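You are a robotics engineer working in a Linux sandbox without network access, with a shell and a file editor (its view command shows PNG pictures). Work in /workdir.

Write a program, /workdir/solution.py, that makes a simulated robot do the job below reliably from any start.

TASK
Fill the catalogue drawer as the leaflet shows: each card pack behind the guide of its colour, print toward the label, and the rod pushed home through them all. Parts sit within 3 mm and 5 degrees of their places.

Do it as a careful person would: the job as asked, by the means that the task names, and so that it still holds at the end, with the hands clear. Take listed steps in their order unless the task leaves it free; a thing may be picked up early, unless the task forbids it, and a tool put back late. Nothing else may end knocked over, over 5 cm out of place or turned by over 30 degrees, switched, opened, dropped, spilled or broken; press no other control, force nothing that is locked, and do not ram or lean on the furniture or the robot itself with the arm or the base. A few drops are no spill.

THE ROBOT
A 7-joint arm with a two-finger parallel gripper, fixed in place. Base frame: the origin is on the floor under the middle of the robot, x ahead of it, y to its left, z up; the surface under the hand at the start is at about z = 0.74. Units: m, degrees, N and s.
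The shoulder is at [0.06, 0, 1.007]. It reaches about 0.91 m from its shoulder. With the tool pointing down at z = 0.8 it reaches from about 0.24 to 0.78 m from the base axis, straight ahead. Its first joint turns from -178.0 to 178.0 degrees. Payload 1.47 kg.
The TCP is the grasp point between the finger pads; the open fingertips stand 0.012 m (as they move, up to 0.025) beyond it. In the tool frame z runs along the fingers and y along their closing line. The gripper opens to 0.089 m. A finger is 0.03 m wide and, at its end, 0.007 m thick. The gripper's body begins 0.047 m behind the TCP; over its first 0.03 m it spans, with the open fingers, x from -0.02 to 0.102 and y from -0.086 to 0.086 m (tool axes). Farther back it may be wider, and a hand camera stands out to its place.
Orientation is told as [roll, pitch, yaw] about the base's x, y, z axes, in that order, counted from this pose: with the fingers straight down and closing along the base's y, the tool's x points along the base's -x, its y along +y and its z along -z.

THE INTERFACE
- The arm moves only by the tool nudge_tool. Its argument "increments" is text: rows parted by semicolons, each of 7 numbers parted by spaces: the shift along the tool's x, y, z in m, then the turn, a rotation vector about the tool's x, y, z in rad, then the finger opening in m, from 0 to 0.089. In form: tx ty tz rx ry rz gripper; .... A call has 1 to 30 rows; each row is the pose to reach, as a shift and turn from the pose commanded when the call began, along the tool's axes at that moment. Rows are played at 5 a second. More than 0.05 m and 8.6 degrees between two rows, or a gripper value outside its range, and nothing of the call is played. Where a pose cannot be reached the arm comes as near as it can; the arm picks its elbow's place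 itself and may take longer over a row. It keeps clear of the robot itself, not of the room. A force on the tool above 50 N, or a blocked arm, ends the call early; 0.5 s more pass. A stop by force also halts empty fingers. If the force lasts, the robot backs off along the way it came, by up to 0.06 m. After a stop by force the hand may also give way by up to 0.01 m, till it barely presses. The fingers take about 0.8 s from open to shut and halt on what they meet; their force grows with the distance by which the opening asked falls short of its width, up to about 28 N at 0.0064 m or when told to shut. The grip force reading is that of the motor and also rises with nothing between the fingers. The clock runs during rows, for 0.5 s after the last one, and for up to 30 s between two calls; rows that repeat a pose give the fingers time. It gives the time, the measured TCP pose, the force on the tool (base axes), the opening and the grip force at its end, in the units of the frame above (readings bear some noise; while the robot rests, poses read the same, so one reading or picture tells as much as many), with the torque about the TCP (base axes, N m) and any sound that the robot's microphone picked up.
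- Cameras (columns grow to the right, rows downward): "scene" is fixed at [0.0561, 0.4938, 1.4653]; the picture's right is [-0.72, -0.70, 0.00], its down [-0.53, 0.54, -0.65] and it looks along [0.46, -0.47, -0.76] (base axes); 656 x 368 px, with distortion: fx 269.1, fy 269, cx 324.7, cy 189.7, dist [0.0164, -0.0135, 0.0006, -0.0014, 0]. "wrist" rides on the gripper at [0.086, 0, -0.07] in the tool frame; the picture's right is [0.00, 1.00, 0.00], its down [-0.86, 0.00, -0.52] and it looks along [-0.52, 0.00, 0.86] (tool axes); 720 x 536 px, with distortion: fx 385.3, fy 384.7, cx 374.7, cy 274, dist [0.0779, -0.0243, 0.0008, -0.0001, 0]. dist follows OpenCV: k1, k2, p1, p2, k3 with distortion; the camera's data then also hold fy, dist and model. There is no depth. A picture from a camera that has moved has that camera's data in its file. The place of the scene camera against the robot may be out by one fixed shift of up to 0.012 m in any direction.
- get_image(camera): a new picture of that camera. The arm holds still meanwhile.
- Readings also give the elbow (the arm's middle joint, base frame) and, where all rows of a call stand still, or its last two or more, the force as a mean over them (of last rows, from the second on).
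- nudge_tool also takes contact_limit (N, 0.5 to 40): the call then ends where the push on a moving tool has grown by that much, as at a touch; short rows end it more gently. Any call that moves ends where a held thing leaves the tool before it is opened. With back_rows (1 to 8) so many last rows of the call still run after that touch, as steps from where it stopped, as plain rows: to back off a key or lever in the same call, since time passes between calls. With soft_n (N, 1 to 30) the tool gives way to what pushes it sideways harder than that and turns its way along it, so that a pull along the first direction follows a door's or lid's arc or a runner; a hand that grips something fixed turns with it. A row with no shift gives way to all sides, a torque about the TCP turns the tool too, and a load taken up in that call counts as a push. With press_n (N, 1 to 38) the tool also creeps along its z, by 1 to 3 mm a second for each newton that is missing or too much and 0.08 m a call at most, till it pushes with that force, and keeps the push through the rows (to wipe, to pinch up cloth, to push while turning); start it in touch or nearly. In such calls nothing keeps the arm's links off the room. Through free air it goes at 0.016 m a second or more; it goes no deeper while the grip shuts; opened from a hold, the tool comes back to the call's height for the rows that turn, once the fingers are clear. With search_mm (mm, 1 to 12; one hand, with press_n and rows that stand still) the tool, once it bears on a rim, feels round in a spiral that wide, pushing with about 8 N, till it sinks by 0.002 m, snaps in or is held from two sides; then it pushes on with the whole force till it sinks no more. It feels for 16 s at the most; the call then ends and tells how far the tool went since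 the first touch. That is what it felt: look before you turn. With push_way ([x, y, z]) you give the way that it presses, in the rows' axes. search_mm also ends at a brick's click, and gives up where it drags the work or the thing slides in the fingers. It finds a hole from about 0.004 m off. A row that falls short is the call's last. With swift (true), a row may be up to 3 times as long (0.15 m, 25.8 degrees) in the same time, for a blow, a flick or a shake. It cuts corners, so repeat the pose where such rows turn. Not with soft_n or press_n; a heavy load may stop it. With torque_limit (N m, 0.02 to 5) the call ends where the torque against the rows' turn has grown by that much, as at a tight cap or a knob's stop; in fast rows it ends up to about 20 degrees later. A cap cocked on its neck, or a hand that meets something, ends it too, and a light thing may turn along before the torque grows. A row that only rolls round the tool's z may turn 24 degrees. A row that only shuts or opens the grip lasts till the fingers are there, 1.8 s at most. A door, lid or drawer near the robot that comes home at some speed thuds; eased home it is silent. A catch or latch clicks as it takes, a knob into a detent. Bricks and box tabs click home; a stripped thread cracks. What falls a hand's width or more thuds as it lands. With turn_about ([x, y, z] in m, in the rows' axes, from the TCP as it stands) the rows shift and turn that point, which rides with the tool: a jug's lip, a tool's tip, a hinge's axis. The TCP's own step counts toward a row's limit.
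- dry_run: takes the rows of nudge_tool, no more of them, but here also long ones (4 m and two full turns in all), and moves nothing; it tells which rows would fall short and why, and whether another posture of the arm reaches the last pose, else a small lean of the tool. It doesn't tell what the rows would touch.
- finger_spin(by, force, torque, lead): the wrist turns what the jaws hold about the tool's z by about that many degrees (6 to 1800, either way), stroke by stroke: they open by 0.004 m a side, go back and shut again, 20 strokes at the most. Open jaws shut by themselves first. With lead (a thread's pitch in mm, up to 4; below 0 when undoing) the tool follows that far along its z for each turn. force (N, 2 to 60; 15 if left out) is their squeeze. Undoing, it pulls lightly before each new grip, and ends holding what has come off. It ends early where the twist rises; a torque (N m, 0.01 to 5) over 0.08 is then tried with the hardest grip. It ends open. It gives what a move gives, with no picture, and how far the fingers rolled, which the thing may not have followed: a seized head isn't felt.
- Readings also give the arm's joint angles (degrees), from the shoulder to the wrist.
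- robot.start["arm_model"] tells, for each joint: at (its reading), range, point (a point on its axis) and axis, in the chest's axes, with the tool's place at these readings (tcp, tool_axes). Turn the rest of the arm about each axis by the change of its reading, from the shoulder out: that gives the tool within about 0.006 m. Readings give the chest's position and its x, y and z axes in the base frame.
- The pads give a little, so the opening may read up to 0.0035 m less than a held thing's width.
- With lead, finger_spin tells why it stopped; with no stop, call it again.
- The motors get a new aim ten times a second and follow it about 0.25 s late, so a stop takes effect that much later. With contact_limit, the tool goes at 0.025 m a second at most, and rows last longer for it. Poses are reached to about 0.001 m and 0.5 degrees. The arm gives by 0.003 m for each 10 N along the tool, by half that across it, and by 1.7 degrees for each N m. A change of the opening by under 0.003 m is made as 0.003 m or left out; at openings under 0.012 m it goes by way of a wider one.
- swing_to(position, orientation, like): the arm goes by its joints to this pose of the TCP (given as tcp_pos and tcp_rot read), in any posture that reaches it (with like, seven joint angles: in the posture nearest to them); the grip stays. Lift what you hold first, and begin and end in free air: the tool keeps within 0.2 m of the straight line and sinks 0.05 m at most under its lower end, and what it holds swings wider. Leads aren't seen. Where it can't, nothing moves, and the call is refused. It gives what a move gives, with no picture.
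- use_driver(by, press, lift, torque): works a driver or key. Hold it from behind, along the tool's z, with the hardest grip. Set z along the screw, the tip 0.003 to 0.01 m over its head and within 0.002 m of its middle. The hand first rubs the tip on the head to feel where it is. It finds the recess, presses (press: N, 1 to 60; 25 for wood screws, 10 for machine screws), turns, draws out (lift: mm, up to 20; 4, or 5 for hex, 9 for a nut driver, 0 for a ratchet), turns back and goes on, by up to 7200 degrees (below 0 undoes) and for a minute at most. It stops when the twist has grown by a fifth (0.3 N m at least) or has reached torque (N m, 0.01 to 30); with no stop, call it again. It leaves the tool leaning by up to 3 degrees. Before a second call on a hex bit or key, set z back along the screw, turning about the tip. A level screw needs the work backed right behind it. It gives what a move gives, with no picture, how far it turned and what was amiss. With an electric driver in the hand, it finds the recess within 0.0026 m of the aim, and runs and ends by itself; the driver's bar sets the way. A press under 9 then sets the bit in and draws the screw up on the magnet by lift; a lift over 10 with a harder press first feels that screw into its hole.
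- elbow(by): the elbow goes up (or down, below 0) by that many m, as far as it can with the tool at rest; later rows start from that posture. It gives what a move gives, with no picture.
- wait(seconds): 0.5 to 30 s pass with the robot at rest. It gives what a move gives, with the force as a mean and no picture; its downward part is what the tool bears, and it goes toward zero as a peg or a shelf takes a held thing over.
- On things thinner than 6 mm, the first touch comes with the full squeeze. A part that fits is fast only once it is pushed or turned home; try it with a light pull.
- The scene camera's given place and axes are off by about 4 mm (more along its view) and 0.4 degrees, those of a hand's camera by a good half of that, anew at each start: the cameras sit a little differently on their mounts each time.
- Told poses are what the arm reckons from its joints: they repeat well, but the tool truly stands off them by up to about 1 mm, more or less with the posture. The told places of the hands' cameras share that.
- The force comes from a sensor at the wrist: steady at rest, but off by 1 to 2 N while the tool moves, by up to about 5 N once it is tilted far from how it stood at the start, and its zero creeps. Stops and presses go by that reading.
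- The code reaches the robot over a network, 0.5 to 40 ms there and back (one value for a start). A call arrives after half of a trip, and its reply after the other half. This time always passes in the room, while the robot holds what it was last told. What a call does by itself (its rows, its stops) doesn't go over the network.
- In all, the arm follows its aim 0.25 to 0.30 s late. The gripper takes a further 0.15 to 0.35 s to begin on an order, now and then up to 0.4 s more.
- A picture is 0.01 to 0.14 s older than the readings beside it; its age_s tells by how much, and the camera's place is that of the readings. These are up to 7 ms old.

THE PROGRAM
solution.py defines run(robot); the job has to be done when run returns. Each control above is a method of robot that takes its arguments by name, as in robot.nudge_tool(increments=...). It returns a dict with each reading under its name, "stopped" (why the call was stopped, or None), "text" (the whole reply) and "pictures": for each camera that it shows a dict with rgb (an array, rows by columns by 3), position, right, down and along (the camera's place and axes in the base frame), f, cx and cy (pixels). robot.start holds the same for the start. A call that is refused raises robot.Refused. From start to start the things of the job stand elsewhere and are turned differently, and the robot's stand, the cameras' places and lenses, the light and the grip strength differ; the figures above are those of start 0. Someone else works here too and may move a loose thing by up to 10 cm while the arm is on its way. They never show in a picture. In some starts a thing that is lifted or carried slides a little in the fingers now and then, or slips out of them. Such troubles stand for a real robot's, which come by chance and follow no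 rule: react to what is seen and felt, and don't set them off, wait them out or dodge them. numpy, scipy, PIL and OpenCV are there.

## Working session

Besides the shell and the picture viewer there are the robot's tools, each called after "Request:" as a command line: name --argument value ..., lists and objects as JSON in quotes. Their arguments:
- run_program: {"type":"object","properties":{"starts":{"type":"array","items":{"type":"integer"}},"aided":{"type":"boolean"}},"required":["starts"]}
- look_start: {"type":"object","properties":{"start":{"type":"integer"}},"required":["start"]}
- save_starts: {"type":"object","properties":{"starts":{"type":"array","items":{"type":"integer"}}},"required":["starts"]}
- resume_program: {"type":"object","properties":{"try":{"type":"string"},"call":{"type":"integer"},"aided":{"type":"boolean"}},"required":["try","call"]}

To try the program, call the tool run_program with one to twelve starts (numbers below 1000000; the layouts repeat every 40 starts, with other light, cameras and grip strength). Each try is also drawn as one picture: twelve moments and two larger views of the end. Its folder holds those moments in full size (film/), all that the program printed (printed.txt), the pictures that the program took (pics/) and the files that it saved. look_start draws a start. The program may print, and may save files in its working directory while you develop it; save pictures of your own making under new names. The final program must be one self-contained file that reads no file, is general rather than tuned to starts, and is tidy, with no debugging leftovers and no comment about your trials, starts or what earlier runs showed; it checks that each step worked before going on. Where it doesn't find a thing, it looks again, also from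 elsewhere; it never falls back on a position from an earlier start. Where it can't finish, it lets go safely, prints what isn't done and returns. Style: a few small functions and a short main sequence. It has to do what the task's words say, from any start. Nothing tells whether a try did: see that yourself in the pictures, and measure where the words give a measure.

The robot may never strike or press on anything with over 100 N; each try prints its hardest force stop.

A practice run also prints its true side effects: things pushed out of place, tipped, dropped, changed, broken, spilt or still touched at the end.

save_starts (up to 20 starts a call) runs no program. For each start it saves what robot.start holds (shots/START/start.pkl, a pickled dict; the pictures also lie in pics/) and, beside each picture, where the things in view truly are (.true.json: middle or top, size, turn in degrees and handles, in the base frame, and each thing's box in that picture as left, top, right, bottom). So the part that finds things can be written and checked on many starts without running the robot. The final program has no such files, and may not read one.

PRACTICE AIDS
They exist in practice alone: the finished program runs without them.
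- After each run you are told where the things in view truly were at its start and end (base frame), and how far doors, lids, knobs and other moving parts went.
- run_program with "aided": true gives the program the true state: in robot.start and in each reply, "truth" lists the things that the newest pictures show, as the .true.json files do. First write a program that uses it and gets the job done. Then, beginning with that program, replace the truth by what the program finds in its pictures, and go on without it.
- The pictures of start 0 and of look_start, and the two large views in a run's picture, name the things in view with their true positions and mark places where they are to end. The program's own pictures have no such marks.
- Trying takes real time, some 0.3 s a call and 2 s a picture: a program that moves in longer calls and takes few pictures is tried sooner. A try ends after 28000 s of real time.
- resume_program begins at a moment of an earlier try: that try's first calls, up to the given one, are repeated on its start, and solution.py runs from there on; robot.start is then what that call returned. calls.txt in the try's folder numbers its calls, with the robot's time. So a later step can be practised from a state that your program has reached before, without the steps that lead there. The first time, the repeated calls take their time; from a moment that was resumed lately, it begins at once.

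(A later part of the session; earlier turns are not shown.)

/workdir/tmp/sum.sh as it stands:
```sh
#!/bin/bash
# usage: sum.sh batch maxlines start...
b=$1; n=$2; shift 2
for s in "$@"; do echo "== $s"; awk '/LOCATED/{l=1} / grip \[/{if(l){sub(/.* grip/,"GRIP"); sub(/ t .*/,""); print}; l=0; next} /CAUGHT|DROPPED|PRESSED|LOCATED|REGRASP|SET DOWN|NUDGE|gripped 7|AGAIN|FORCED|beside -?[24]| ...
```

Request:
run_program --starts '[280,290,300,272,273,276,282,287,278,295,309,306]' --aided true

```text
start 280: the program ran to its end; ended at 838 s after 509 calls; force stops 0; side effects: none; picture: runs/069_start280/film.png
truly, at the start (base frame, m): catalogue drawer middle [0.497, -0.049, 0.787], turned -79.0 degrees; guide card middle [0.443, -0.403, 0.793], turned -83.0 degrees; card pack middle [0.532, 0.323, 0.783], turned -85.0 degrees; guide card middle [0.456, -0.51, 0.793], turned -83.0 degrees; card pack middle [0.33, 0.364, 0.783], turned -88.0 degrees; guide card middle [0.43, -0.296, 0.793], turned -83.0 degrees; card pack middle [0.337, 0.196, 0.783], turned -88.0 degrees; guide card middle [0.447, -0.439, 0.793], turned -83.0 degrees; card pack middle [0.538, 0.268, 0.783], turned -85.0 degrees; guide card middle [0.434, -0.331, 0.793], turned -83.0 degrees; card pack middle [0.335, 0.252, 0.783], turned -88.0 degrees; guide card middle [0.451, -0.474, 0.793], turned -83.0 degrees; card pack middle [0.527, 0.379, 0.783], turned -85.0 degrees; guide card middle [0.438, -0.367, 0.793], turned -83.0 degrees; card pack middle [0.332, 0.308, 0.783], turned -88.0 degrees; follower block middle [0.543, 0.212, 0.785], turned -85.0 degrees
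truly, at the end (base frame, m): catalogue drawer middle [0.498, -0.049, 0.787], turned -80.0 degrees; guide card middle [0.517, -0.149, 0.801], turned -79.0 degrees; card pack middle [0.514, -0.132, 0.791], turned -79.0 degrees; guide card middle [0.511, -0.117, 0.801], turned -80.0 degrees; card pack middle [0.507, -0.101, 0.791], turned -79.0 degrees; guide card middle [0.505, -0.086, 0.801], turned -80.0 degrees; card pack middle [0.5, -0.067, 0.791], turned -79.0 degrees; guide card middle [0.499, -0.054, 0.801], turned -79.0 degrees; card pack middle [0.497, -0.039, 0.791], turned -79.0 degrees; guide card middle [0.494, -0.022, 0.801], turned -80.0 degrees; card pack middle [0.489, -0.006, 0.791], turned -80.0 degrees; guide card middle [0.488, 0.009, 0.801], turned -80.0 degrees; card pack middle [0.484, 0.025, 0.791], turned -79.0 degrees; guide card middle [0.482, 0.04, 0.801], turned -79.0 degrees; card pack middle [0.478, 0.056, 0.791], turned -80.0 degrees; follower block middle [0.474, 0.076, 0.793], turned -80.0 degrees
The drawer is filled and the rod is home.

start 290: the program ran to its end; ended at 120 s after 57 calls; force stops 0; side effects: none; picture: runs/069_start290/film.png
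truly, at the start (base frame, m): catalogue drawer middle [0.589, 0.051, 0.787], turned -77.0 degrees; guide card middle [0.417, -0.278, 0.793], turned -77.0 degrees; card pack middle [0.663, 0.376, 0.783], turned -98.0 degrees; guide card middle [0.441, -0.383, 0.793], turned -77.0 degrees; card pack middle [0.396, 0.424, 0.783], turned -91.0 degrees; guide card middle [0.392, -0.173, 0.793], turned -77.0 degrees; card pack middle [0.394, 0.256, 0.783], turned -91.0 degrees; guide card middle [0.425, -0.313, 0.793], turned -77.0 degrees; card pack middle [0.656, 0.321, 0.783], turned -98.0 degrees; guide card middle [0.4, -0.208, 0.793], turned -77.0 degrees; card pack middle [0.395, 0.312, 0.783], turned -91.0 degrees; guide card middle [0.433, -0.348, 0.793], turned -77.0 degrees; card pack middle [0.671, 0.432, 0.783], turned -98.0 degrees; guide card middle [0.408, -0.243, 0.793], turned -77.0 degrees; card pack middle [0.396, 0.368, 0.783], turned -91.0 degrees; follower block middle [0.648, 0.265, 0.785], turned -98.0 degrees
truly, at the end (base frame, m): catalogue drawer middle [0.589, 0.051, 0.787], turned -77.0 degrees; guide card middle [0.417, -0.278, 0.793], turned -77.0 degrees; card pack middle [0.663, 0.376, 0.783], turned -98.0 degrees; guide card middle [0.441, -0.383, 0.793], turned -77.0 degrees; card pack middle [0.396, 0.424, 0.783], turned -91.0 degrees; guide card middle [0.392, -0.173, 0.793], turned -77.0 degrees; card pack middle [0.394, 0.256, 0.783], turned -91.0 degrees; guide card middle [0.425, -0.313, 0.793], turned -77.0 degrees; card pack middle [0.656, 0.321, 0.783], turned -98.0 degrees; guide card middle [0.4, -0.208, 0.793], turned -77.0 degrees; card pack middle [0.395, 0.312, 0.783], turned -91.0 degrees; guide card middle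 [0.433, -0.348, 0.793], turned -77.0 degrees; card pack middle [0.671, 0.432, 0.783], turned -98.0 degrees; guide card middle [0.408, -0.243, 0.793], turned -77.0 degrees; card pack middle [0.396, 0.368, 0.783], turned -91.0 degrees; follower block middle [0.648, 0.265, 0.785], turned -98.0 degrees
Stopped, as there is no good place for the drawer. Not in place: follower, white guide, white pack, purple guide, purple pack, orange guide, orange pack, blue guide, blue pack, yellow guide, yellow pack, green guide, green pack, red guide, red pack, rod

start 300: the program ran to its end; ended at 727 s after 446 calls; force stops 0; side effects: none; picture: runs/069_start300/film.png
truly, at the start (base frame, m): catalogue drawer middle [0.574, -0.055, 0.787], turned -84.0 degrees; guide card middle [0.521, -0.375, 0.793], turned -72.0 degrees; card pack middle [0.592, 0.325, 0.783], turned -69.0 degrees; guide card middle [0.554, -0.478, 0.793], turned -72.0 degrees; card pack middle [0.381, 0.362, 0.783], turned -81.0 degrees; guide card middle [0.488, -0.272, 0.793], turned -72.0 degrees; card pack middle [0.406, 0.196, 0.783], turned -81.0 degrees; guide card middle [0.532, -0.409, 0.793], turned -72.0 degrees; card pack middle [0.612, 0.273, 0.783], turned -69.0 degrees; guide card middle [0.499, -0.306, 0.793], turned -72.0 degrees; card pack middle [0.398, 0.252, 0.783], turned -81.0 degrees; guide card middle [0.543, -0.444, 0.793], turned -72.0 degrees; card pack middle [0.573, 0.378, 0.783], turned -69.0 degrees; guide card middle [0.51, -0.341, 0.793], turned -72.0 degrees; card pack middle [0.389, 0.307, 0.783], turned -81.0 degrees; follower block middle [0.632, 0.22, 0.785], turned -69.0 degrees
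truly, at the end (base frame, m): catalogue drawer middle [0.575, -0.055, 0.787], turned -78.0 degrees; guide card middle [0.596, -0.154, 0.801], turned -78.0 degrees; card pack middle [0.593, -0.138, 0.791], turned -79.0 degrees; guide card middle [0.589, -0.123, 0.801], turned -78.0 degrees; card pack middle [0.585, -0.108, 0.791], turned -78.0 degrees; guide card middle [0.582, -0.091, 0.801], turned -78.0 degrees; card pack middle [0.579, -0.076, 0.791], turned -78.0 degrees; guide card middle [0.576, -0.06, 0.801], turned -78.0 degrees; card pack middle [0.573, -0.044, 0.791], turned -78.0 degrees; guide card middle [0.57, -0.028, 0.801], turned -78.0 degrees; card pack middle [0.565, -0.013, 0.791], turned -78.0 degrees; guide card middle [0.563, 0.003, 0.801], turned -78.0 degrees; card pack middle [0.56, 0.018, 0.791], turned -78.0 degrees; guide card middle [0.556, 0.034, 0.801], turned -78.0 degrees; card pack middle [0.552, 0.048, 0.791], turned -78.0 degrees; follower block middle [0.549, 0.069, 0.793], turned -78.0 degrees
The drawer is filled and the rod is home.

start 272: the program ran to its end; ended at 909 s after 522 calls; force stops 0; side effects: none; picture: runs/069_start272/film.png
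truly, at the start (base frame, m): catalogue drawer middle [0.663, -0.029, 0.787], turned -99.0 degrees; guide card middle [0.575, -0.363, 0.793], turned -102.0 degrees; card pack middle [0.706, 0.29, 0.783], turned -82.0 degrees; guide card middle [0.552, -0.469, 0.793], turned -102.0 degrees; card pack middle [0.496, 0.394, 0.783], turned -85.0 degrees; guide card middle [0.598, -0.258, 0.793], turned -102.0 degrees; card pack middle [0.509, 0.226, 0.783], turned -85.0 degrees; guide card middle [0.568, -0.398, 0.793], turned -102.0 degrees; card pack middle [0.714, 0.235, 0.783], turned -82.0 degrees; guide card middle [0.591, -0.293, 0.793], turned -102.0 degrees; card pack middle [0.504, 0.282, 0.783], turned -85.0 degrees; guide card middle [0.56, -0.433, 0.793], turned -102.0 degrees; card pack middle [0.698, 0.346, 0.783], turned -82.0 degrees; guide card middle [0.583, -0.328, 0.793], turned -102.0 degrees; card pack middle [0.5, 0.338, 0.783], turned -85.0 degrees; follower block middle [0.722, 0.179, 0.785], turned -82.0 degrees
truly, at the end (base frame, m): catalogue drawer middle [0.664, -0.03, 0.787], turned -79.0 degrees; guide card middle [0.683, -0.129, 0.801], turned -79.0 degrees; card pack middle [0.681, -0.113, 0.791], turned -79.0 degrees; guide card middle [0.677, -0.097, 0.801], turned -79.0 degrees; card pack middle [0.673, -0.082, 0.791], turned 101.0 degrees; guide card middle [0.671, -0.066, 0.801], turned -79.0 degrees; card pack middle [0.668, -0.051, 0.791], turned -79.0 degrees; guide card middle [0.665, -0.035, 0.801], turned -79.0 degrees; card pack middle [0.663, -0.02, 0.791], turned -79.0 degrees; guide card middle [0.659, -0.003, 0.801], turned -79.0 degrees; card pack middle [0.655, 0.012, 0.791], turned 100.0 degrees; guide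 card middle [0.653, 0.028, 0.801], turned -79.0 degrees; card pack middle [0.65, 0.043, 0.791], turned -79.0 degrees; guide card middle [0.647, 0.06, 0.801], turned -79.0 degrees; card pack middle [0.644, 0.075, 0.791], turned 100.0 degrees; follower block middle [0.64, 0.095, 0.793], turned -79.0 degrees
The drawer is filled and the rod is home.

start 273: the program ran to its end; ended at 676 s after 428 calls; force stops 0; side effects: none; picture: runs/069_start273/film.png
truly, at the start (base frame, m): catalogue drawer middle [0.654, 0.062, 0.787], turned -79.0 degrees; guide card middle [0.512, -0.293, 0.793], turned -84.0 degrees; card pack middle [0.652, 0.399, 0.783], turned -100.0 degrees; guide card middle [0.524, -0.4, 0.793], turned -84.0 degrees; card pack middle [0.453, 0.451, 0.783], turned -89.0 degrees; guide card middle [0.5, -0.185, 0.793], turned -84.0 degrees; card pack middle [0.457, 0.283, 0.783], turned -89.0 degrees; guide card middle [0.516, -0.329, 0.793], turned -84.0 degrees; card pack middle [0.643, 0.344, 0.783], turned -100.0 degrees; guide card middle [0.504, -0.221, 0.793], turned -84.0 degrees; card pack middle [0.456, 0.339, 0.783], turned -89.0 degrees; guide card middle [0.52, -0.364, 0.793], turned -84.0 degrees; card pack middle [0.662, 0.454, 0.783], turned -100.0 degrees; guide card middle [0.508, -0.257, 0.793], turned -84.0 degrees; card pack middle [0.454, 0.395, 0.783], turned -89.0 degrees; follower block middle [0.634, 0.289, 0.785], turned -100.0 degrees
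truly, at the end (base frame, m): catalogue drawer middle [0.654, 0.062, 0.787], turned -79.0 degrees; guide card middle [0.674, -0.038, 0.801], turned -79.0 degrees; card pack middle [0.671, -0.021, 0.791], turned -80.0 degrees; guide card middle [0.668, -0.007, 0.801], turned -79.0 degrees; card pack middle [0.664, 0.01, 0.791], turned -79.0 degrees; guide card middle [0.662, 0.025, 0.801], turned -79.0 degrees; card pack middle [0.658, 0.04, 0.791], turned -79.0 degrees; guide card middle [0.656, 0.056, 0.801], turned -79.0 degrees; card pack middle [0.653, 0.072, 0.791], turned -79.0 degrees; guide card middle [0.649, 0.088, 0.801], turned -79.0 degrees; card pack middle [0.645, 0.104, 0.791], turned -78.0 degrees; guide card middle [0.643, 0.119, 0.801], turned -79.0 degrees; card pack middle [0.639, 0.134, 0.791], turned -79.0 degrees; guide card middle [0.637, 0.15, 0.801], turned -79.0 degrees; card pack middle [0.633, 0.166, 0.791], turned -78.0 degrees; follower block middle [0.63, 0.186, 0.793], turned -79.0 degrees
The drawer is filled and the rod is home.

start 276: the program ran to its end; ended at 871 s after 526 calls; force stops 0; side effects: none; picture: runs/069_start276/film.png
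truly, at the start (base frame, m): catalogue drawer middle [0.575, 0.076, 0.787], turned -96.0 degrees; guide card middle [0.447, -0.288, 0.793], turned -89.0 degrees; card pack middle [0.57, 0.434, 0.783], turned -91.0 degrees; guide card middle [0.45, -0.396, 0.793], turned -89.0 degrees; card pack middle [0.376, 0.497, 0.783], turned -87.0 degrees; guide card middle [0.445, -0.18, 0.793], turned -89.0 degrees; card pack middle [0.383, 0.329, 0.783], turned -87.0 degrees; guide card middle [0.448, -0.324, 0.793], turned -89.0 degrees; card pack middle [0.57, 0.378, 0.783], turned -91.0 degrees; guide card middle [0.446, -0.216, 0.793], turned -89.0 degrees; card pack middle [0.381, 0.385, 0.783], turned -87.0 degrees; guide card middle [0.449, -0.36, 0.793], turned -89.0 degrees; card pack middle [0.571, 0.49, 0.783], turned -91.0 degrees; guide card middle [0.447, -0.252, 0.793], turned -89.0 degrees; card pack middle [0.378, 0.441, 0.783], turned -87.0 degrees; follower block middle [0.569, 0.322, 0.785], turned -91.0 degrees
truly, at the end (base frame, m): catalogue drawer middle [0.575, 0.077, 0.787], turned -92.0 degrees; guide card middle [0.572, -0.025, 0.801], turned -92.0 degrees; card pack middle [0.573, -0.008, 0.791], turned -92.0 degrees; guide card middle [0.573, 0.007, 0.801], turned -92.0 degrees; card pack middle [0.572, 0.023, 0.791], turned -92.0 degrees; guide card middle [0.574, 0.039, 0.801], turned -92.0 degrees; card pack middle [0.574, 0.055, 0.791], turned -92.0 degrees; guide card middle [0.575, 0.071, 0.801], turned -92.0 degrees; card pack middle [0.576, 0.088, 0.791], turned -92.0 degrees; guide card middle [0.576, 0.103, 0.801], turned -92.0 degrees; card pack middle [0.576, 0.118, 0.791], turned -92.0 degrees; guide card middle [0.577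, 0.135, 0.801], turned -92.0 degrees; card pack middle [0.577, 0.151, 0.791], turned -91.0 degrees; guide card middle [0.579, 0.167, 0.801], turned -92.0 degrees; card pack middle [0.579, 0.182, 0.791], turned -92.0 degrees; follower block middle [0.58, 0.203, 0.793], turned -92.0 degrees
The drawer is filled and the rod is home.

start 282: the program ran to its end; ended at 726 s after 447 calls; force stops 0; side effects: none; picture: runs/069_start282/film.png
truly, at the start (base frame, m): catalogue drawer middle [0.605, 0.014, 0.787], turned -105.0 degrees; guide card middle [0.553, -0.376, 0.793], turned -67.0 degrees; card pack middle [0.671, 0.374, 0.783], turned -105.0 degrees; guide card middle [0.595, -0.476, 0.793], turned -67.0 degrees; card pack middle [0.43, 0.447, 0.783], turned -83.0 degrees; guide card middle [0.511, -0.277, 0.793], turned -67.0 degrees; card pack middle [0.449, 0.28, 0.783], turned -83.0 degrees; guide card middle [0.567, -0.41, 0.793], turned -67.0 degrees; card pack middle [0.656, 0.32, 0.783], turned -105.0 degrees; guide card middle [0.525, -0.31, 0.793], turned -67.0 degrees; card pack middle [0.443, 0.335, 0.783], turned -83.0 degrees; guide card middle [0.581, -0.443, 0.793], turned -67.0 degrees; card pack middle [0.686, 0.428, 0.783], turned -105.0 degrees; guide card middle [0.539, -0.343, 0.793], turned -67.0 degrees; card pack middle [0.437, 0.391, 0.783], turned -83.0 degrees; follower block middle [0.642, 0.266, 0.785], turned -105.0 degrees
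truly, at the end (base frame, m): catalogue drawer middle [0.608, 0.015, 0.787], turned -123.0 degrees; guide card middle [0.553, -0.07, 0.801], turned -123.0 degrees; card pack middle [0.562, -0.057, 0.791], turned -123.0 degrees; guide card middle [0.569, -0.043, 0.801], turned -123.0 degrees; card pack middle [0.577, -0.03, 0.791], turned -123.0 degrees; guide card middle [0.588, -0.017, 0.801], turned -123.0 degrees; card pack middle [0.595, -0.004, 0.791], turned -123.0 degrees; guide card middle [0.605, 0.01, 0.801], turned -123.0 degrees; card pack middle [0.615, 0.024, 0.791], turned -123.0 degrees; guide card middle [0.623, 0.037, 0.801], turned -123.0 degrees; card pack middle [0.63, 0.051, 0.791], turned -123.0 degrees; guide card middle [0.64, 0.064, 0.801], turned -123.0 degrees; card pack middle [0.648, 0.077, 0.791], turned -123.0 degrees; guide card middle [0.657, 0.091, 0.801], turned -123.0 degrees; card pack middle [0.664, 0.103, 0.791], turned -123.0 degrees; follower block middle [0.677, 0.121, 0.793], turned -123.0 degrees
The drawer is filled and the rod is home.

start 287: the program ran to its end; ended at 860 s after 507 calls; force stops 0; side effects: none; picture: runs/069_start287/film.png
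truly, at the start (base frame, m): catalogue drawer middle [0.71, 0.016, 0.787], turned -108.0 degrees; guide card middle [0.548, -0.348, 0.793], turned -112.0 degrees; card pack middle [0.668, 0.388, 0.783], turned -99.0 degrees; guide card middle [0.508, -0.449, 0.793], turned -112.0 degrees; card pack middle [0.478, 0.444, 0.783], turned -92.0 degrees; guide card middle [0.588, -0.248, 0.793], turned -112.0 degrees; card pack middle [0.472, 0.276, 0.783], turned -92.0 degrees; guide card middle [0.534, -0.382, 0.793], turned -112.0 degrees; card pack middle [0.659, 0.333, 0.783], turned -99.0 degrees; guide card middle [0.574, -0.281, 0.793], turned -112.0 degrees; card pack middle [0.474, 0.332, 0.783], turned -92.0 degrees; guide card middle [0.521, -0.415, 0.793], turned -112.0 degrees; card pack middle [0.677, 0.444, 0.783], turned -99.0 degrees; guide card middle [0.561, -0.315, 0.793], turned -112.0 degrees; card pack middle [0.476, 0.388, 0.783], turned -92.0 degrees; follower block middle [0.65, 0.278, 0.785], turned -99.0 degrees
truly, at the end (base frame, m): catalogue drawer middle [0.71, 0.015, 0.787], turned -94.0 degrees; guide card middle [0.702, -0.086, 0.801], turned -94.0 degrees; card pack middle [0.704, -0.069, 0.791], turned -94.0 degrees; guide card middle [0.705, -0.054, 0.801], turned -94.0 degrees; card pack middle [0.705, -0.037, 0.791], turned -94.0 degrees; guide card middle [0.707, -0.022, 0.801], turned -94.0 degrees; card pack middle [0.708, -0.004, 0.791], turned -94.0 degrees; guide card middle [0.71, 0.01, 0.801], turned -94.0 degrees; card pack middle [0.712, 0.029, 0.791], turned -94.0 degrees; guide card middle [0.712, 0.042, 0.801], turned -94.0 degrees; card pack middle [0.712, 0.058, 0.791], turned -95.0 degrees; guide card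 middle [0.715, 0.074, 0.801], turned -94.0 degrees; card pack middle [0.715, 0.089, 0.791], turned -95.0 degrees; guide card middle [0.717, 0.106, 0.801], turned -94.0 degrees; card pack middle [0.717, 0.122, 0.791], turned -94.0 degrees; follower block middle [0.719, 0.142, 0.793], turned -94.0 degrees
The drawer is filled and the rod is home.

start 278: the program ran to its end; ended at 790 s after 469 calls; force stops 0; side effects: none; picture: runs/069_start278/film.png
truly, at the start (base frame, m): catalogue drawer middle [0.68, 0.012, 0.787], turned -83.0 degrees; guide card middle [0.529, -0.379, 0.793], turned -88.0 degrees; card pack middle [0.73, 0.349, 0.783], turned -89.0 degrees; guide card middle [0.533, -0.487, 0.793], turned -88.0 degrees; card pack middle [0.496, 0.351, 0.783], turned -93.0 degrees; guide card middle [0.524, -0.271, 0.793], turned -88.0 degrees; card pack middle [0.487, 0.183, 0.783], turned -93.0 degrees; guide card middle [0.53, -0.415, 0.793], turned -88.0 degrees; card pack middle [0.731, 0.293, 0.783], turned -89.0 degrees; guide card middle [0.526, -0.307, 0.793], turned -88.0 degrees; card pack middle [0.49, 0.239, 0.783], turned -93.0 degrees; guide card middle [0.531, -0.451, 0.793], turned -88.0 degrees; card pack middle [0.729, 0.405, 0.783], turned -89.0 degrees; guide card middle [0.527, -0.343, 0.793], turned -88.0 degrees; card pack middle [0.493, 0.295, 0.783], turned -93.0 degrees; follower block middle [0.732, 0.237, 0.785], turned -89.0 degrees
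truly, at the end (base frame, m): catalogue drawer middle [0.68, 0.012, 0.787], turned -83.0 degrees; guide card middle [0.693, -0.09, 0.801], turned -83.0 degrees; card pack middle [0.692, -0.074, 0.791], turned -82.0 degrees; guide card middle [0.69, -0.057, 0.801], turned -83.0 degrees; card pack middle [0.686, -0.042, 0.791], turned -83.0 degrees; guide card middle [0.685, -0.025, 0.801], turned -83.0 degrees; card pack middle [0.684, -0.01, 0.791], turned -82.0 degrees; guide card middle [0.682, 0.006, 0.801], turned -83.0 degrees; card pack middle [0.68, 0.022, 0.791], turned -83.0 degrees; guide card middle [0.677, 0.038, 0.801], turned -83.0 degrees; card pack middle [0.674, 0.053, 0.791], turned -83.0 degrees; guide card middle [0.674, 0.07, 0.801], turned -83.0 degrees; card pack middle [0.671, 0.086, 0.791], turned -82.0 degrees; guide card middle [0.669, 0.101, 0.801], turned -83.0 degrees; card pack middle [0.666, 0.117, 0.791], turned -83.0 degrees; follower block middle [0.664, 0.137, 0.793], turned -83.0 degrees
The drawer is filled and the rod is home.

start 295: the program ran to its end; ended at 729 s after 456 calls; force stops 0; side effects: none; picture: runs/069_start295/film.png
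truly, at the start (base frame, m): catalogue drawer middle [0.551, 0.015, 0.787], turned -113.0 degrees; guide card middle [0.414, -0.375, 0.793], turned -63.0 degrees; card pack middle [0.653, 0.382, 0.783], turned -115.0 degrees; guide card middle [0.463, -0.471, 0.793], turned -63.0 degrees; card pack middle [0.326, 0.403, 0.783], turned -89.0 degrees; guide card middle [0.365, -0.279, 0.793], turned -63.0 degrees; card pack middle [0.328, 0.235, 0.783], turned -89.0 degrees; guide card middle [0.43, -0.407, 0.793], turned -63.0 degrees; card pack middle [0.63, 0.331, 0.783], turned -115.0 degrees; guide card middle [0.381, -0.311, 0.793], turned -63.0 degrees; card pack middle [0.327, 0.291, 0.783], turned -89.0 degrees; guide card middle [0.447, -0.439, 0.793], turned -63.0 degrees; card pack middle [0.677, 0.433, 0.783], turned -115.0 degrees; guide card middle [0.398, -0.343, 0.793], turned -63.0 degrees; card pack middle [0.326, 0.347, 0.783], turned -89.0 degrees; follower block middle [0.607, 0.28, 0.785], turned -115.0 degrees
truly, at the end (base frame, m): catalogue drawer middle [0.551, 0.015, 0.787], turned -89.0 degrees; guide card middle [0.553, -0.086, 0.801], turned -89.0 degrees; card pack middle [0.553, -0.07, 0.791], turned -90.0 degrees; guide card middle [0.553, -0.055, 0.801], turned -89.0 degrees; card pack middle [0.551, -0.038, 0.791], turned -89.0 degrees; guide card middle [0.552, -0.023, 0.801], turned -89.0 degrees; card pack middle [0.552, -0.006, 0.791], turned -89.0 degrees; guide card middle [0.552, 0.009, 0.801], turned -89.0 degrees; card pack middle [0.552, 0.026, 0.791], turned -89.0 degrees; guide card middle [0.551, 0.042, 0.801], turned -89.0 degrees; card pack middle [0.55, 0.058, 0.791], turned -89.0 degrees; guide card middle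 [0.55, 0.074, 0.801], turned -89.0 degrees; card pack middle [0.55, 0.089, 0.791], turned -89.0 degrees; guide card middle [0.55, 0.105, 0.801], turned -89.0 degrees; card pack middle [0.55, 0.122, 0.791], turned -90.0 degrees; follower block middle [0.548, 0.142, 0.793], turned -89.0 degrees
The drawer is filled and the rod is home.

start 309: the program ran to its end; ended at 866 s after 468 calls; force stops 0; side effects: none; picture: runs/069_start309/film.png
truly, at the start (base frame, m): catalogue drawer middle [0.478, 0.0, 0.787], turned 91.0 degrees; guide card middle [0.464, -0.34, 0.793], turned -92.0 degrees; card pack middle [0.565, 0.335, 0.783], turned -101.0 degrees; guide card middle [0.461, -0.448, 0.793], turned -92.0 degrees; card pack middle [0.346, 0.42, 0.783], turned -89.0 degrees; guide card middle [0.467, -0.232, 0.793], turned -92.0 degrees; card pack middle [0.348, 0.252, 0.783], turned -89.0 degrees; guide card middle [0.463, -0.376, 0.793], turned -92.0 degrees; card pack middle [0.554, 0.28, 0.783], turned -101.0 degrees; guide card middle [0.466, -0.268, 0.793], turned -92.0 degrees; card pack middle [0.347, 0.308, 0.783], turned -89.0 degrees; guide card middle [0.462, -0.412, 0.793], turned -92.0 degrees; card pack middle [0.576, 0.39, 0.783], turned -101.0 degrees; guide card middle [0.465, -0.304, 0.793], turned -92.0 degrees; card pack middle [0.346, 0.364, 0.783], turned -89.0 degrees; follower block middle [0.543, 0.225, 0.785], turned -101.0 degrees
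truly, at the end (base frame, m): catalogue drawer middle [0.487, 0.0, 0.787], turned 93.0 degrees; guide card middle [0.482, 0.102, 0.801], turned 93.0 degrees; card pack middle [0.482, 0.085, 0.791], turned 93.0 degrees; guide card middle [0.483, 0.069, 0.801], turned 93.0 degrees; card pack middle [0.485, 0.053, 0.791], turned 93.0 degrees; guide card middle [0.485, 0.037, 0.801], turned 93.0 degrees; card pack middle [0.485, 0.022, 0.791], turned 94.0 degrees; guide card middle [0.487, 0.005, 0.801], turned 93.0 degrees; card pack middle [0.487, -0.011, 0.791], turned 93.0 degrees; guide card middle [0.488, -0.027, 0.801], turned 93.0 degrees; card pack middle [0.49, -0.043, 0.791], turned 93.0 degrees; guide card middle [0.49, -0.059, 0.801], turned 93.0 degrees; card pack middle [0.492, -0.074, 0.791], turned 94.0 degrees; guide card middle [0.492, -0.09, 0.801], turned 93.0 degrees; card pack middle [0.493, -0.106, 0.791], turned 93.0 degrees; follower block middle [0.493, -0.126, 0.793], turned 93.0 degrees
The drawer is filled and the rod is home.

start 306: the program ran to its end; ended at 1068 s after 601 calls; force stops 0; side effects: none; picture: runs/069_start306/film.png
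truly, at the start (base frame, m): catalogue drawer middle [0.684, -0.123, 0.787], turned -89.0 degrees; guide card middle [0.601, -0.463, 0.793], turned -125.0 degrees; card pack middle [0.651, 0.239, 0.783], turned -82.0 degrees; guide card middle [0.54, -0.552, 0.793], turned -125.0 degrees; card pack middle [0.473, 0.315, 0.783], turned -90.0 degrees; guide card middle [0.663, -0.374, 0.793], turned -125.0 degrees; card pack middle [0.474, 0.147, 0.783], turned -90.0 degrees; guide card middle [0.581, -0.492, 0.793], turned -125.0 degrees; card pack middle [0.659, 0.184, 0.783], turned -82.0 degrees; guide card middle [0.642, -0.404, 0.793], turned -125.0 degrees; card pack middle [0.473, 0.203, 0.783], turned -90.0 degrees; guide card middle [0.56, -0.522, 0.793], turned -125.0 degrees; card pack middle [0.644, 0.295, 0.783], turned -82.0 degrees; guide card middle [0.622, -0.433, 0.793], turned -125.0 degrees; card pack middle [0.473, 0.259, 0.783], turned -90.0 degrees; follower block middle [0.667, 0.128, 0.785], turned -82.0 degrees
truly, at the end (base frame, m): catalogue drawer middle [0.694, -0.094, 0.787], turned -84.0 degrees; guide card middle [0.705, -0.195, 0.801], turned -84.0 degrees; card pack middle [0.703, -0.177, 0.791], turned -84.0 degrees; guide card middle [0.701, -0.163, 0.801], turned -84.0 degrees; card pack middle [0.699, -0.146, 0.791], turned -84.0 degrees; guide card middle [0.698, -0.131, 0.801], turned -84.0 degrees; card pack middle [0.696, -0.114, 0.791], turned -84.0 degrees; guide card middle [0.694, -0.099, 0.801], turned -85.0 degrees; card pack middle [0.694, -0.082, 0.791], turned -84.0 degrees; guide card middle [0.692, -0.067, 0.801], turned -84.0 degrees; card pack middle [0.689, -0.053, 0.791], turned -84.0 degrees; guide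 card middle [0.688, -0.035, 0.801], turned -84.0 degrees; card pack middle [0.687, -0.019, 0.791], turned -84.0 degrees; guide card middle [0.685, -0.003, 0.801], turned -84.0 degrees; card pack middle [0.684, 0.012, 0.791], turned -84.0 degrees; follower block middle [0.682, 0.033, 0.793], turned -84.0 degrees
The drawer is filled and the rod is home.
```

```bash
cd /workdir && cat runs/069_start290/log.txt | cut -c1-200; echo; head -12 runs/069_start272/log.txt | cut -c1-250; tmp/sum.sh 069 40 280 300 272 273 276 282 287 278 295 309 306 | grep -v "^FORCED\|^$" | cut -c1-260; python tmp/tol.py 069; cat src/b_find.py | sed -n 60,132p
```

```text
  swing True [26.7, -12.7, -23.6, 108.3, -7.4, 55.7, 4.8] [  0.  -10.    0.  107.1   0.   54.9   0. ]
  swing True [-24.7, -8.1, -28.7, 104.0, -2.0, 55.1, -3.3] [-55.6  -5.4   0.  102.3   3.2  55.3  -6.8]
  swing True [-51.4, 11.4, 75.5, 110.0, -42.0, 69.4, 99.6] [ 18.8   4.8   0.  109.2 -30.9  63.8  92.2]
  swing True [22.8, 3.1, -31.1, 111.7, 32.7, 63.2, -92.6] [ -7.6   4.3   0.  109.9  31.   63.  -91.2]
drawer 0.91 [588.3  51.1] -76.6 [-0.  -1.3  4.1  0.1 -0.   0. ]
guide stand 0.77 [ 416.8 -278.4] 103.1 [-0.  -1.3  4.1  0.1 -0.   0. ]
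  swing True [19.8, -6.9, 35.1, 127.1, -6.1, 31.5, 19.3] [ 55.4  -4.1   0.  125.2 -12.8  32.3  23.8]
pack stand 0.94 [395.  340.6] 89.3 [-0.  -1.3  4.1  0.1 -0.   0. ]
pack stand 0.82 [659.3 349.1] 81.9 [-0.  -1.3  4.1  0.1 -0.   0. ]
  swing True [30.9, -59.9, -24.4, 160.9, -33.3, 51.5, 25.8] [  2.9 -52.6   0.  161.5  -0.4  43.1   0.8]
rod rest 0.83 [444.1 -99.1] -72.6 [-0.  -1.3  4.1  0.1 -0.   0. ]
colours 0.14135584806410925 ['rod', 'green guide', 'purple guide', 'blue guide', 'red guide', 'white guide', 'orange guide', 'yellow guide', 'yellow pack', 'orange pack', 'white pack', 'green pack', '
print -0.044 0.103
print 0.02 0.086
leaflet [308.  76.] -90.00000000000001

  swing True [140.4, -97.2, -20.9, 109.3, -62.6, 156.2, -175.4] [ -0.6 -26.5   0.  121.2  -0.   85.3  -0.1]
  swing True [-21.0, -8.3, -31.8, 103.9, -3.5, 55.3, -2.3] [-55.7  -5.4   0.  102.3   3.2  55.3  -6.9]
  swing True [-30.1, -13.2, 26.3, 108.5, 8.7, 55.4, -6.1] [  0.  -10.    0.  107.1  -0.   55.    0. ]
  swing True [24.1, -8.2, 29.2, 104.0, 2.5, 55.0, 3.2] [ 55.7  -5.4   0.  102.3  -3.2  55.3   6.9]
drawer 0.91 [662.6 -28.1] -99.0 [ 1.3 -3.6 -0.7  0.2  0.3  0. ]
  swing True [-15.5, 13.8, -28.9, 105.2, 19.3, 36.2, -22.9] [-42.1  13.6   0.  103.8   8.   35.2 -15.3]
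guide stand 0.83 [ 574.5 -363. ] 77.7 [ 1.3 -3.6 -0.7  0.2  0.3  0. ]
  swing True [3.5, 3.3, 43.4, 117.7, -16.4, 33.7, 25.9] [ 46.2   3.5   0.  116.4 -12.2  33.4  23. ]
pack stand 0.92 [501.8 310.7] 94.5 [ 1.3 -3.6 -0.7  0.2  0.3  0. ]
pack stand 0.83 [709.8 263.2] 98.4 [ 1.3 -3.6 -0.7  0.2  0.3  0. ]
  swing True [19.8, -37.2, -26.6, 150.4, -27.1, 37.5, 18.7] [ -8.2 -31.4   0.  149.9   1.   33.6  -1.9]
rod rest 0.78 [ 480.4 -178.8] -92.8 [ 1.3 -3.6 -0.7  0.2  0.3  0. ]
== 280
CAUGHT purple guide 70 | down 34 | LOC 0.83 0.22 [547 -137 788] [29 12 -79] | GRIP [0. 50 39] [180 10 90] |  corner True -05 1
CAUGHT yellow guide 47 | down 24 | LOC 0.82 0.2 [539 -139 786] [27 11 -79] | GRIP [0. 50 39] [180 10 90]
== 300
== 272
CAUGHT white guide 53 | down 23 | LOC 0.8 0.17 [711 -119 786] [28 10 -79] | GRIP [0. 38 48] [180 0. 90]
DROPPED stopped in row 4: [546 285 862] 437
FAILED a part slipped out of the fingers | LOC 0.96 0.4 [508 282 751] [-5 -0 95] | GRIP [0. -44 61] [180 0. 90]
DROPPED stopped in row 4: [512 218 962] 629
FAILED a part slipped out of the fingers | LOC 0.98 0.37 [507 227 745] [0. 0. -85] | GRIP [0. 0. 61] [180 0. 90]
== 273
 |  beside -2
== 276
CAUGHT orange pack 43 | down  | LOC 0.83 0.44 [575 -40 834] [-0 -0 -92] | GRIP [0. -44 61] [180 0. 90]
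CAUGHT orange pack 43 | down 2 | LOC 0.94 0.44 [574 -39 834] [-0 0.1 -92] | GRIP [0. -44 61] [180 0. 90]
== 282
AGAIN guide stand 0.77 [0.3 0.3] 0.1 |  corner True 0.45 -0
== 287
CAUGHT white pack 75 | down 0.7 | LOC 0.92 0.62 [700 -101 834] [-0 -0 -94] | GRIP [0. 0. 66] [180 -10 90] |  corner True 0.45 -0 |  corner True 0.45 0.5 |  corner True 0.45 0.3
CAUGHT red pack 50 | down -0 | LOC 0.98 0.46 [701 -100 834] [0. 0.1 -94] | GRIP [0. 44 66] [180 -10 90]
== 278
PRESSED follower [-1 -1 -1]
CAUGHT orange guide 25 | down 22 | LOC 0.82 0.29 [713 -76 785] [28 17 -82] | GRIP [0. 50 48] [180 0. 90]
== 295
== 309
AGAIN pack stand 0.82 [-0 4] 1 |  beside 2
== 306
AGAIN guide stand 0.85 [0.6 -2] -0
AGAIN guide stand 0.81 [0.7 -1] -0 |  corner True 0.45 4 |  corner True -05 0.5
CAUGHT orange guide 43 | down 23 | LOC 0.82 0.15 [725 -187 784] [27 11 -84] | GRIP [0. 50 48] [180 -10 90] |  corner True 0.45 0.1
CAUGHT yellow pack 55 | down 7 | LOC 0.82 0.45 [703 -208 834] [-0 0.2 -84] | GRIP [0. 0. 66] [180 0. 90] |  corner True 0.45 0.0 |  corner True -05 1
CAUGHT green guide 44 | down 26 | LOC 0.86 0.1 [723 -187 785] [26 11 -84] | GRIP [0. 50 48] [180 -10 90] |  corner True 0.45 -1
DROPPED stopped in row 11: [684 -194 961] 850 heard: thud
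FAILED a part slipped out of the fingers | LOC 0.92 0.6 [681 -244 741] [94 90 0.] | REGRASP 45 [-180 15 -94] [-27 12 0.] | GRIP [-0 -42 77] [180 -75 0.] | down 1 | LOC 0.8 0.08 [678 -191 786] [-27 11 -84] | GRIP [0. -20 56] [180 -30 90]
272 seen [ 0.0  0.1  0.2  1.2  0.2  0.5 -0.1 -0.1] filled [-1.3 -1.2 -0.6  1.0 -0.9 -0.3 -0.9 -0.8] end None g None
273 seen [-0.8 -0.2  0.4  0.3 -0.5  0.3 -0.2  0.2] filled [-1.3 -1.0  0.4 -0.0 -0.9  0.5 -0.1  0.2] end [-1.3 -1.0  0.4 -0.0 -0.9  0.5 -0.1  0.2] g 0.1
276 seen [-0.3  0.5  0.3 -0.3  0.7 -0.2  0.0  0.2] filled [-1.0  0.1  0.0 -0.0  1.0 -0.0  0.9  0.4] end [-1.0  0.1  0.0 -1.0  1.0 -0.0  0.9  0.4] g -0.0
278 seen [ 0.7  0.6  0.4 -0.1  0.6 -0.0 -0.6  0.1] filled [ 0.8  0.3  0.3  0.1  0.6 -0.5  0.1  0.5] end [ 0.8  0.3  0.3  0.1  0.6 -0.5  0.1  0.5] g -0.0
280 seen [-0.3  0.2 -2.1  0.4 -0.3 -0.2 -0.3 -0.0] filled [-1.5 -1.2 -3.9 -0.0 -1.9 -1.3 -0.9 -0.8] end [-1.5 -1.2 -3.9 -0.0 -1.9 -1.3 -0.9 -0.8] g -0.7
282 seen [-0.2  0.5  1.2 -0.9  0.1  0.7  1.1 -0.5] filled [-0.6  0.6  1.0 -1.4 -0.2  0.2  1.7  0.0] end [-0.6  0.6  1.0 -1.4 -0.2  0.2  1.7  0.0] g -0.4
287 seen [-0.4 -0.3 -0.9 -0.1 -0.0  0.7 -0.6 -0.7] filled [-1.8 -1.8 -2.9 -1.1 -1.0 -0.2 -1.2 -0.8] end [-1.8 -1.8 -2.9 -4.1 -1.0 -0.2 -1.2 -0.8] g -1.0
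295 seen [-0.6 -0.1 -0.5 -0.2 -0.3  0.5 -0.6  0.4] filled [-1.0 -1.0 -1.0 -1.0 -1.0 -0.0 -1.0 -0.5] end [-1.0 -1.0 -1.0 -1.0 -1.0 -0.0 -1.0 -0.5] g -0.4
300 seen [-0.4  0.9  0.2 -0.2 -0.4  0.1  0.6  0.1] filled [-1.1 -0.1 -0.6 -1.0 -1.2 -0.5  0.5 -0.2] end [-1.1 -0.1 -0.6 -1.2 -1.2 -0.5  0.5 -0.2] g -1.0
306 seen [-0.4 -0.1 -0.1 -0.4  1.3 -0.1  0.1  0.0] filled [-1.5 -1.9 -1.9 -1.9  0.7 -1.3 -0.5 -1.1] end [-2.5 -1.8 -1.9 -1.9  0.7 -1.3 -0.5 -1.1] g -1.0
309 seen [ 0.6 -0.2  0.4  0.4 -0.6  0.6 -0.3 -0.2] filled [-0.9 -1.0  0.1  0.0 -1.1 -0.2 -0.2  0.4] end [-0.9 -1.0  0.1 -1.0 -1.1 -0.2 -0.2  0.4] g -0.7
seen [-0.2  0.2 -0.1 -0.1  0.1  0.2 -0.1 -0.0] [ 0.5  0.4  0.9  0.4  0.6  0.3  0.5  0.3]
filled [-1.0 -0.7 -0.9 -0.6 -0.5 -0.3 -0.1 -0.2] [ 0.7  0.8  1.5  0.7  0.9  0.6  0.9  0.5]
end [-1.1 -0.7 -0.9 -1.2 -0.5 -0.3 -0.1 -0.2] [ 0.8  0.8  1.5  1.2  0.9  0.6  0.9  0.5]
guides [-0.3 -0.4 -0.5 -0.5 -0.8 -0.8 -0.4] [ 0.5  0.4  0.4  0.5  0.4  0.5  0.6]


def find_leaflet(views, allowed):
    points = cloud(range(-228, 229, 4), range(-16, 32, 4), 0)
    paper = (np.abs(points[:, 0]) < 210) & (points[:, 1] >= 0)
    weights = np.where(paper, 1 / paper.sum(), -1 / (~paper).sum())
    return best_place([(top_view(views, 10, whiteness), points, weights, 0)], allowed)


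def colour_of(part, views, things):
    box = part.boxes[0]
    across, heights = ((-1.2, 1.2), (64, 68, 72)) if box[1] < 2 else ((-3, 0, 3), box[5] + 0.1)
    points = apply(part.pose, cloud(across, range(-56, 57, 8), heights))
    samples = [view.sample(view.project(points))[view.sees(points, things)] for view in views]
    return np.median(np.vstack([np.ones(3), *samples]), axis=0)


def print_contrast(pack, side, views, things):
    """How strongly a title stands out on one face of a pack, in each view that shows the face well."""
    patch = lattice(12.2 * side, side * np.arange(-54, -10), np.arange(53, 74))[0]
    points, contrasts = apply(pack.pose, patch), []
    for view in views:
        eye = apply(inv(pack.pose), view.pose[:3, 3]) - (0, 0, 60)
        if side * eye[0] > 0.3 * np.linalg.norm(eye) and view.sees(points.reshape(-1, 3), things).all():
            face = view.sample(view.project(points)).mean(2)
            ink = (face[:, :4].max(1) + face[:, -4:].max(1)) / 2 - face[:, 6:-6].mean(1)
            contrasts.append(ink.mean() / face.mean())
    return contrasts


def name_parts(parts, views, things, palette):
    """Gives each part the name and shape that go with its colour. Returns the worst colour error."""
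    colours = [colour_of(part, views, things) for part in parts]
    ratios = np.log(colours)[:, None] - np.log(list(palette.values()))
    ratios -= ratios.mean((0, 1))
    errors = np.linalg.norm(ratios - 0.7 * ratios.mean(2, keepdims=True), axis=2)
    rows, columns = linear_sum_assignment(errors)
    for part, colour, column in zip(parts, colours, columns):
        part.name, part.colour = list(palette)[column], colour
        if part.name == 'follower':
            part.boxes = FOLLOWER
    return errors[rows, columns].max()


def turn_round(parts):
    for part in parts:
        part.place = part.place @ pose(yaw=180)


def face_packs(stand, views, things):
    """Turns the parts of a pack stand so that their x axes point out of the printed faces."""
    packs = [part for part in stand.load(things) if part.name != 'follower']
    front, back = (np.median([c for pack in packs for c in print_contrast(pack, side, views, things)] or [0.02])
                   for side in (1, -1))
    log('print', round(front, 3), round(back, 3))  # dbg
    if back > front:
        turn_round(stand.load(things))


def tab_shows(guide, turn, views, things):
    """The share of a tab's upper edge that the views show, with the guide turned by so much."""
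    rim = Thing('tab', [(*guide.boxes[1][:4], 93.5, 94)], guide.pose @ pose(yaw=turn))
    return fit(rim, views, [thing for thing in things if thing is not guide], (1, 0, 0, 0, 0, 0), (3, 2))


def face_guides(stand, views, things):
    """Adds the tabs, and turns the guides so that their tabs are on the sides that the leaflet shows."""
    guides = stand.load(things)
    for guide in guides:
        middle = TABS[guide.name.split()[0]]
        guide.boxes = GUIDE + [(-1, 1, middle - 22.5, middle + 22.5, 75, 94)]
    if sum(tab_shows(guide, 180, views, []) - tab_shows(guide, 0, views, []) for guide in guides) > 0:
        turn_round(guides)
```

```bash
cd /workdir && grep -h "^print" runs/069_start272/log.txt; grep -A7 "yellow pack grip" runs/069_start280/log.txt | cut -c1-150;  grep -A7 "blue pack grip" runs/069_start287/log.txt | cut -c1-150; sed -n '/rod plan/,$p' runs/069_start287/log.txt | cut -c1-150; sed -n 60,112p src/f_rod.py; for f in runs/0{39,40,42,44,45,46,55,69}_*/log.txt; do echo $(echo $f | cut -c6-17) $(grep -h "^print" $f | cut -c6-); done | awk '{d1=$2-$3; d2=$4-$5; if (d1<0) d1=-d1; if (d2<0) d2=-d2; if (d1<0.06||d2<0.06) print}'
```

```text
print 0.095 0.088
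print 0.044 0.083
yellow pack grip [ 0.  0. 61.] [180.   0.  90.] t 597.9
   gripped 24.1 27.6 [0.1, 0.4, 1.1]
   drawer 0.79 [-0.1  0.2] -0.0
   hand 0.86 [0.9 0.3 0.8] [ 0.3  0.  -0.2]
   beside 0
   down [-0.5  0.1 16.6] [ 0.2 -0.2 -0.1] [0.9, 0.6, -1.1]
   drawer 0.71 [-0.1  0.1] -0.0
   placed 0.98 [-2.1 -0.9 -0.1] [ 0.2 -0.4  0.1]
blue pack grip [ 0. 44. 61.] [180. -10.  90.] t 474.7
   gripped 23.9 26.8 [0.3, 0.5, 0.3]
   drawer 0.8 [ 0.5 -0.3] -0.0
   hand 0.9 [0.4 0.4 0.4] [ 0.3  0.  -0. ]
   beside 0
   down [-0.4 -0.6 18.7] [-0.1  0.1 -0.1] [0.5, 0.6, -1.5]
   drawer 0.83 [-0.4 -0.1] 0.1
   placed 0.98 [-0.1  0.4 -0.2] [-0.1  0.   0.1]
rod plan (20, 0, 0)
   gripped 4.7 25.4 [-0.4, 0.5, 0.1]
   rod in [-3.3  0.1 26.5] [1.5, -1.2, -2.6] [-0.19, 0.0, -0.1]
  stop row 12: the force on th [1.  4.7 0. ] [-0.2, -1.0, 0.3]
   pushed 272.1 [-0.2, -1.0, 0.3]


def insert_rod(arm, desk, lean, turn):
    """Puts the held rod so far in that it carries itself, and lets it go. Returns that depth; 0 if the rod catches.

    The hand rises a little on the way, so that the tip bears down: a pack that it lifted would be dragged along."""
    rod = desk.rod

    def at(depth, z=0.0):
        return desk.drawer.pose @ pose(z=z) @ rod_place(depth) @ pose(roll=turn) @ inv(rod.place)

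    arm.travel(at(-25, 110), 130)
    if arm.move(at(-25, 30), step=12) and arm.move(at(-25), at(-8), step=4, contact_limit=4):
        if arm.move(at(20), step=2, contact_limit=4):
            arm.move(at(90, 2), at(150 - lean, 3), step=4, contact_limit=6)
    tip = apply(inv(desk.drawer.pose) @ rod.pose, (-272, 0, 0))
    log('   rod in', tip, arm.state['force'], arm.state['ft_torque'])  # dbg
    if 126 - tip[0] < 100:
        arm.move(at(-25), at(-25, 30), step=6)
        return 0
    arm.grip(16)
    rod.hand_over(desk.drawer)
    arm.move(raised(arm.aim, 70), step=10)
    return 126 - tip[0]


def put_back(arm, desk):
    """Lays the held rod on its rest again."""
    tool = desk.rest.pose @ ON_REST @ inv(desk.rod.place)
    arm.travel(pose(z=60) @ tool)
    arm.move(tool, step=3, contact_limit=4)
    log('ROD back', (arm.pose - tool)[2, 3].round(1))  # dbg
    arm.grip(20)
    desk.rod.carrier, desk.rod.place = desk.rest, ON_REST


def push_rod(arm, desk, depth, lean, roll):
    """Pushes on the knob until the rod is home."""
    def at(depth):
        return desk.drawer.pose @ rod_push(depth, roll, lean)

    arm.opening = 0
    arm.move(raised(at(depth - 15), 70), step=20)
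    arm.move(at(depth - 15), step=8)
    arm.move(at(150), at(240), at(266), step=4, contact_limit=8)
    arm.move(at(277), step=1, contact_limit=4)
    depth = 433.5 - apply(inv(desk.drawer.pose) @ arm.pose, (0, 0, 25))[0]
    log('   pushed', round(depth, 1), arm.state['force'])  # dbg
    arm.aim = arm.pose
    arm.move(at(depth - 20), step=8)
    arm.move(raised(arm.aim, 130), step=20)
    if depth < 270:
        raise Failed('the rod is not home')
039_start228 0.075 0.079 0.033 0.081
039_start230 0.022 0.097 0.044 0.093
039_start235 0.1 0.117 0.063 0.097
039_start236 0.02 0.073 0.006 0.103
040_start228 0.052 0.075 0.048 0.089
040_start230 0.023 0.097 0.044 0.095
040_start232 0.036 0.09 0.02 0.089
040_start235 0.103 0.114 0.055 0.099
044_start244 0.024 0.083 0.033 0.081
044_start251 0.038 0.116 0.042 0.093
045_start244 0.025 0.081 0.037 0.078
045_start251 0.028 0.089 0.044 0.09
046_start254 0.042 0.102 0.02 0.096
046_start256 0.018 0.099 0.034 0.07
055_start260 0.022 0.079 0.01 0.122
055_start264 0.022 0.129 0.062 0.118
055_start266 0.069 0.086 0.035 0.101
055_start268 0.041 0.097 0.038 0.085
055_start269 0.044 0.096 0.0 0.094
055_start270 0.024 0.079 0.012 0.107
069_start272 0.095 0.088 0.044 0.083
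```

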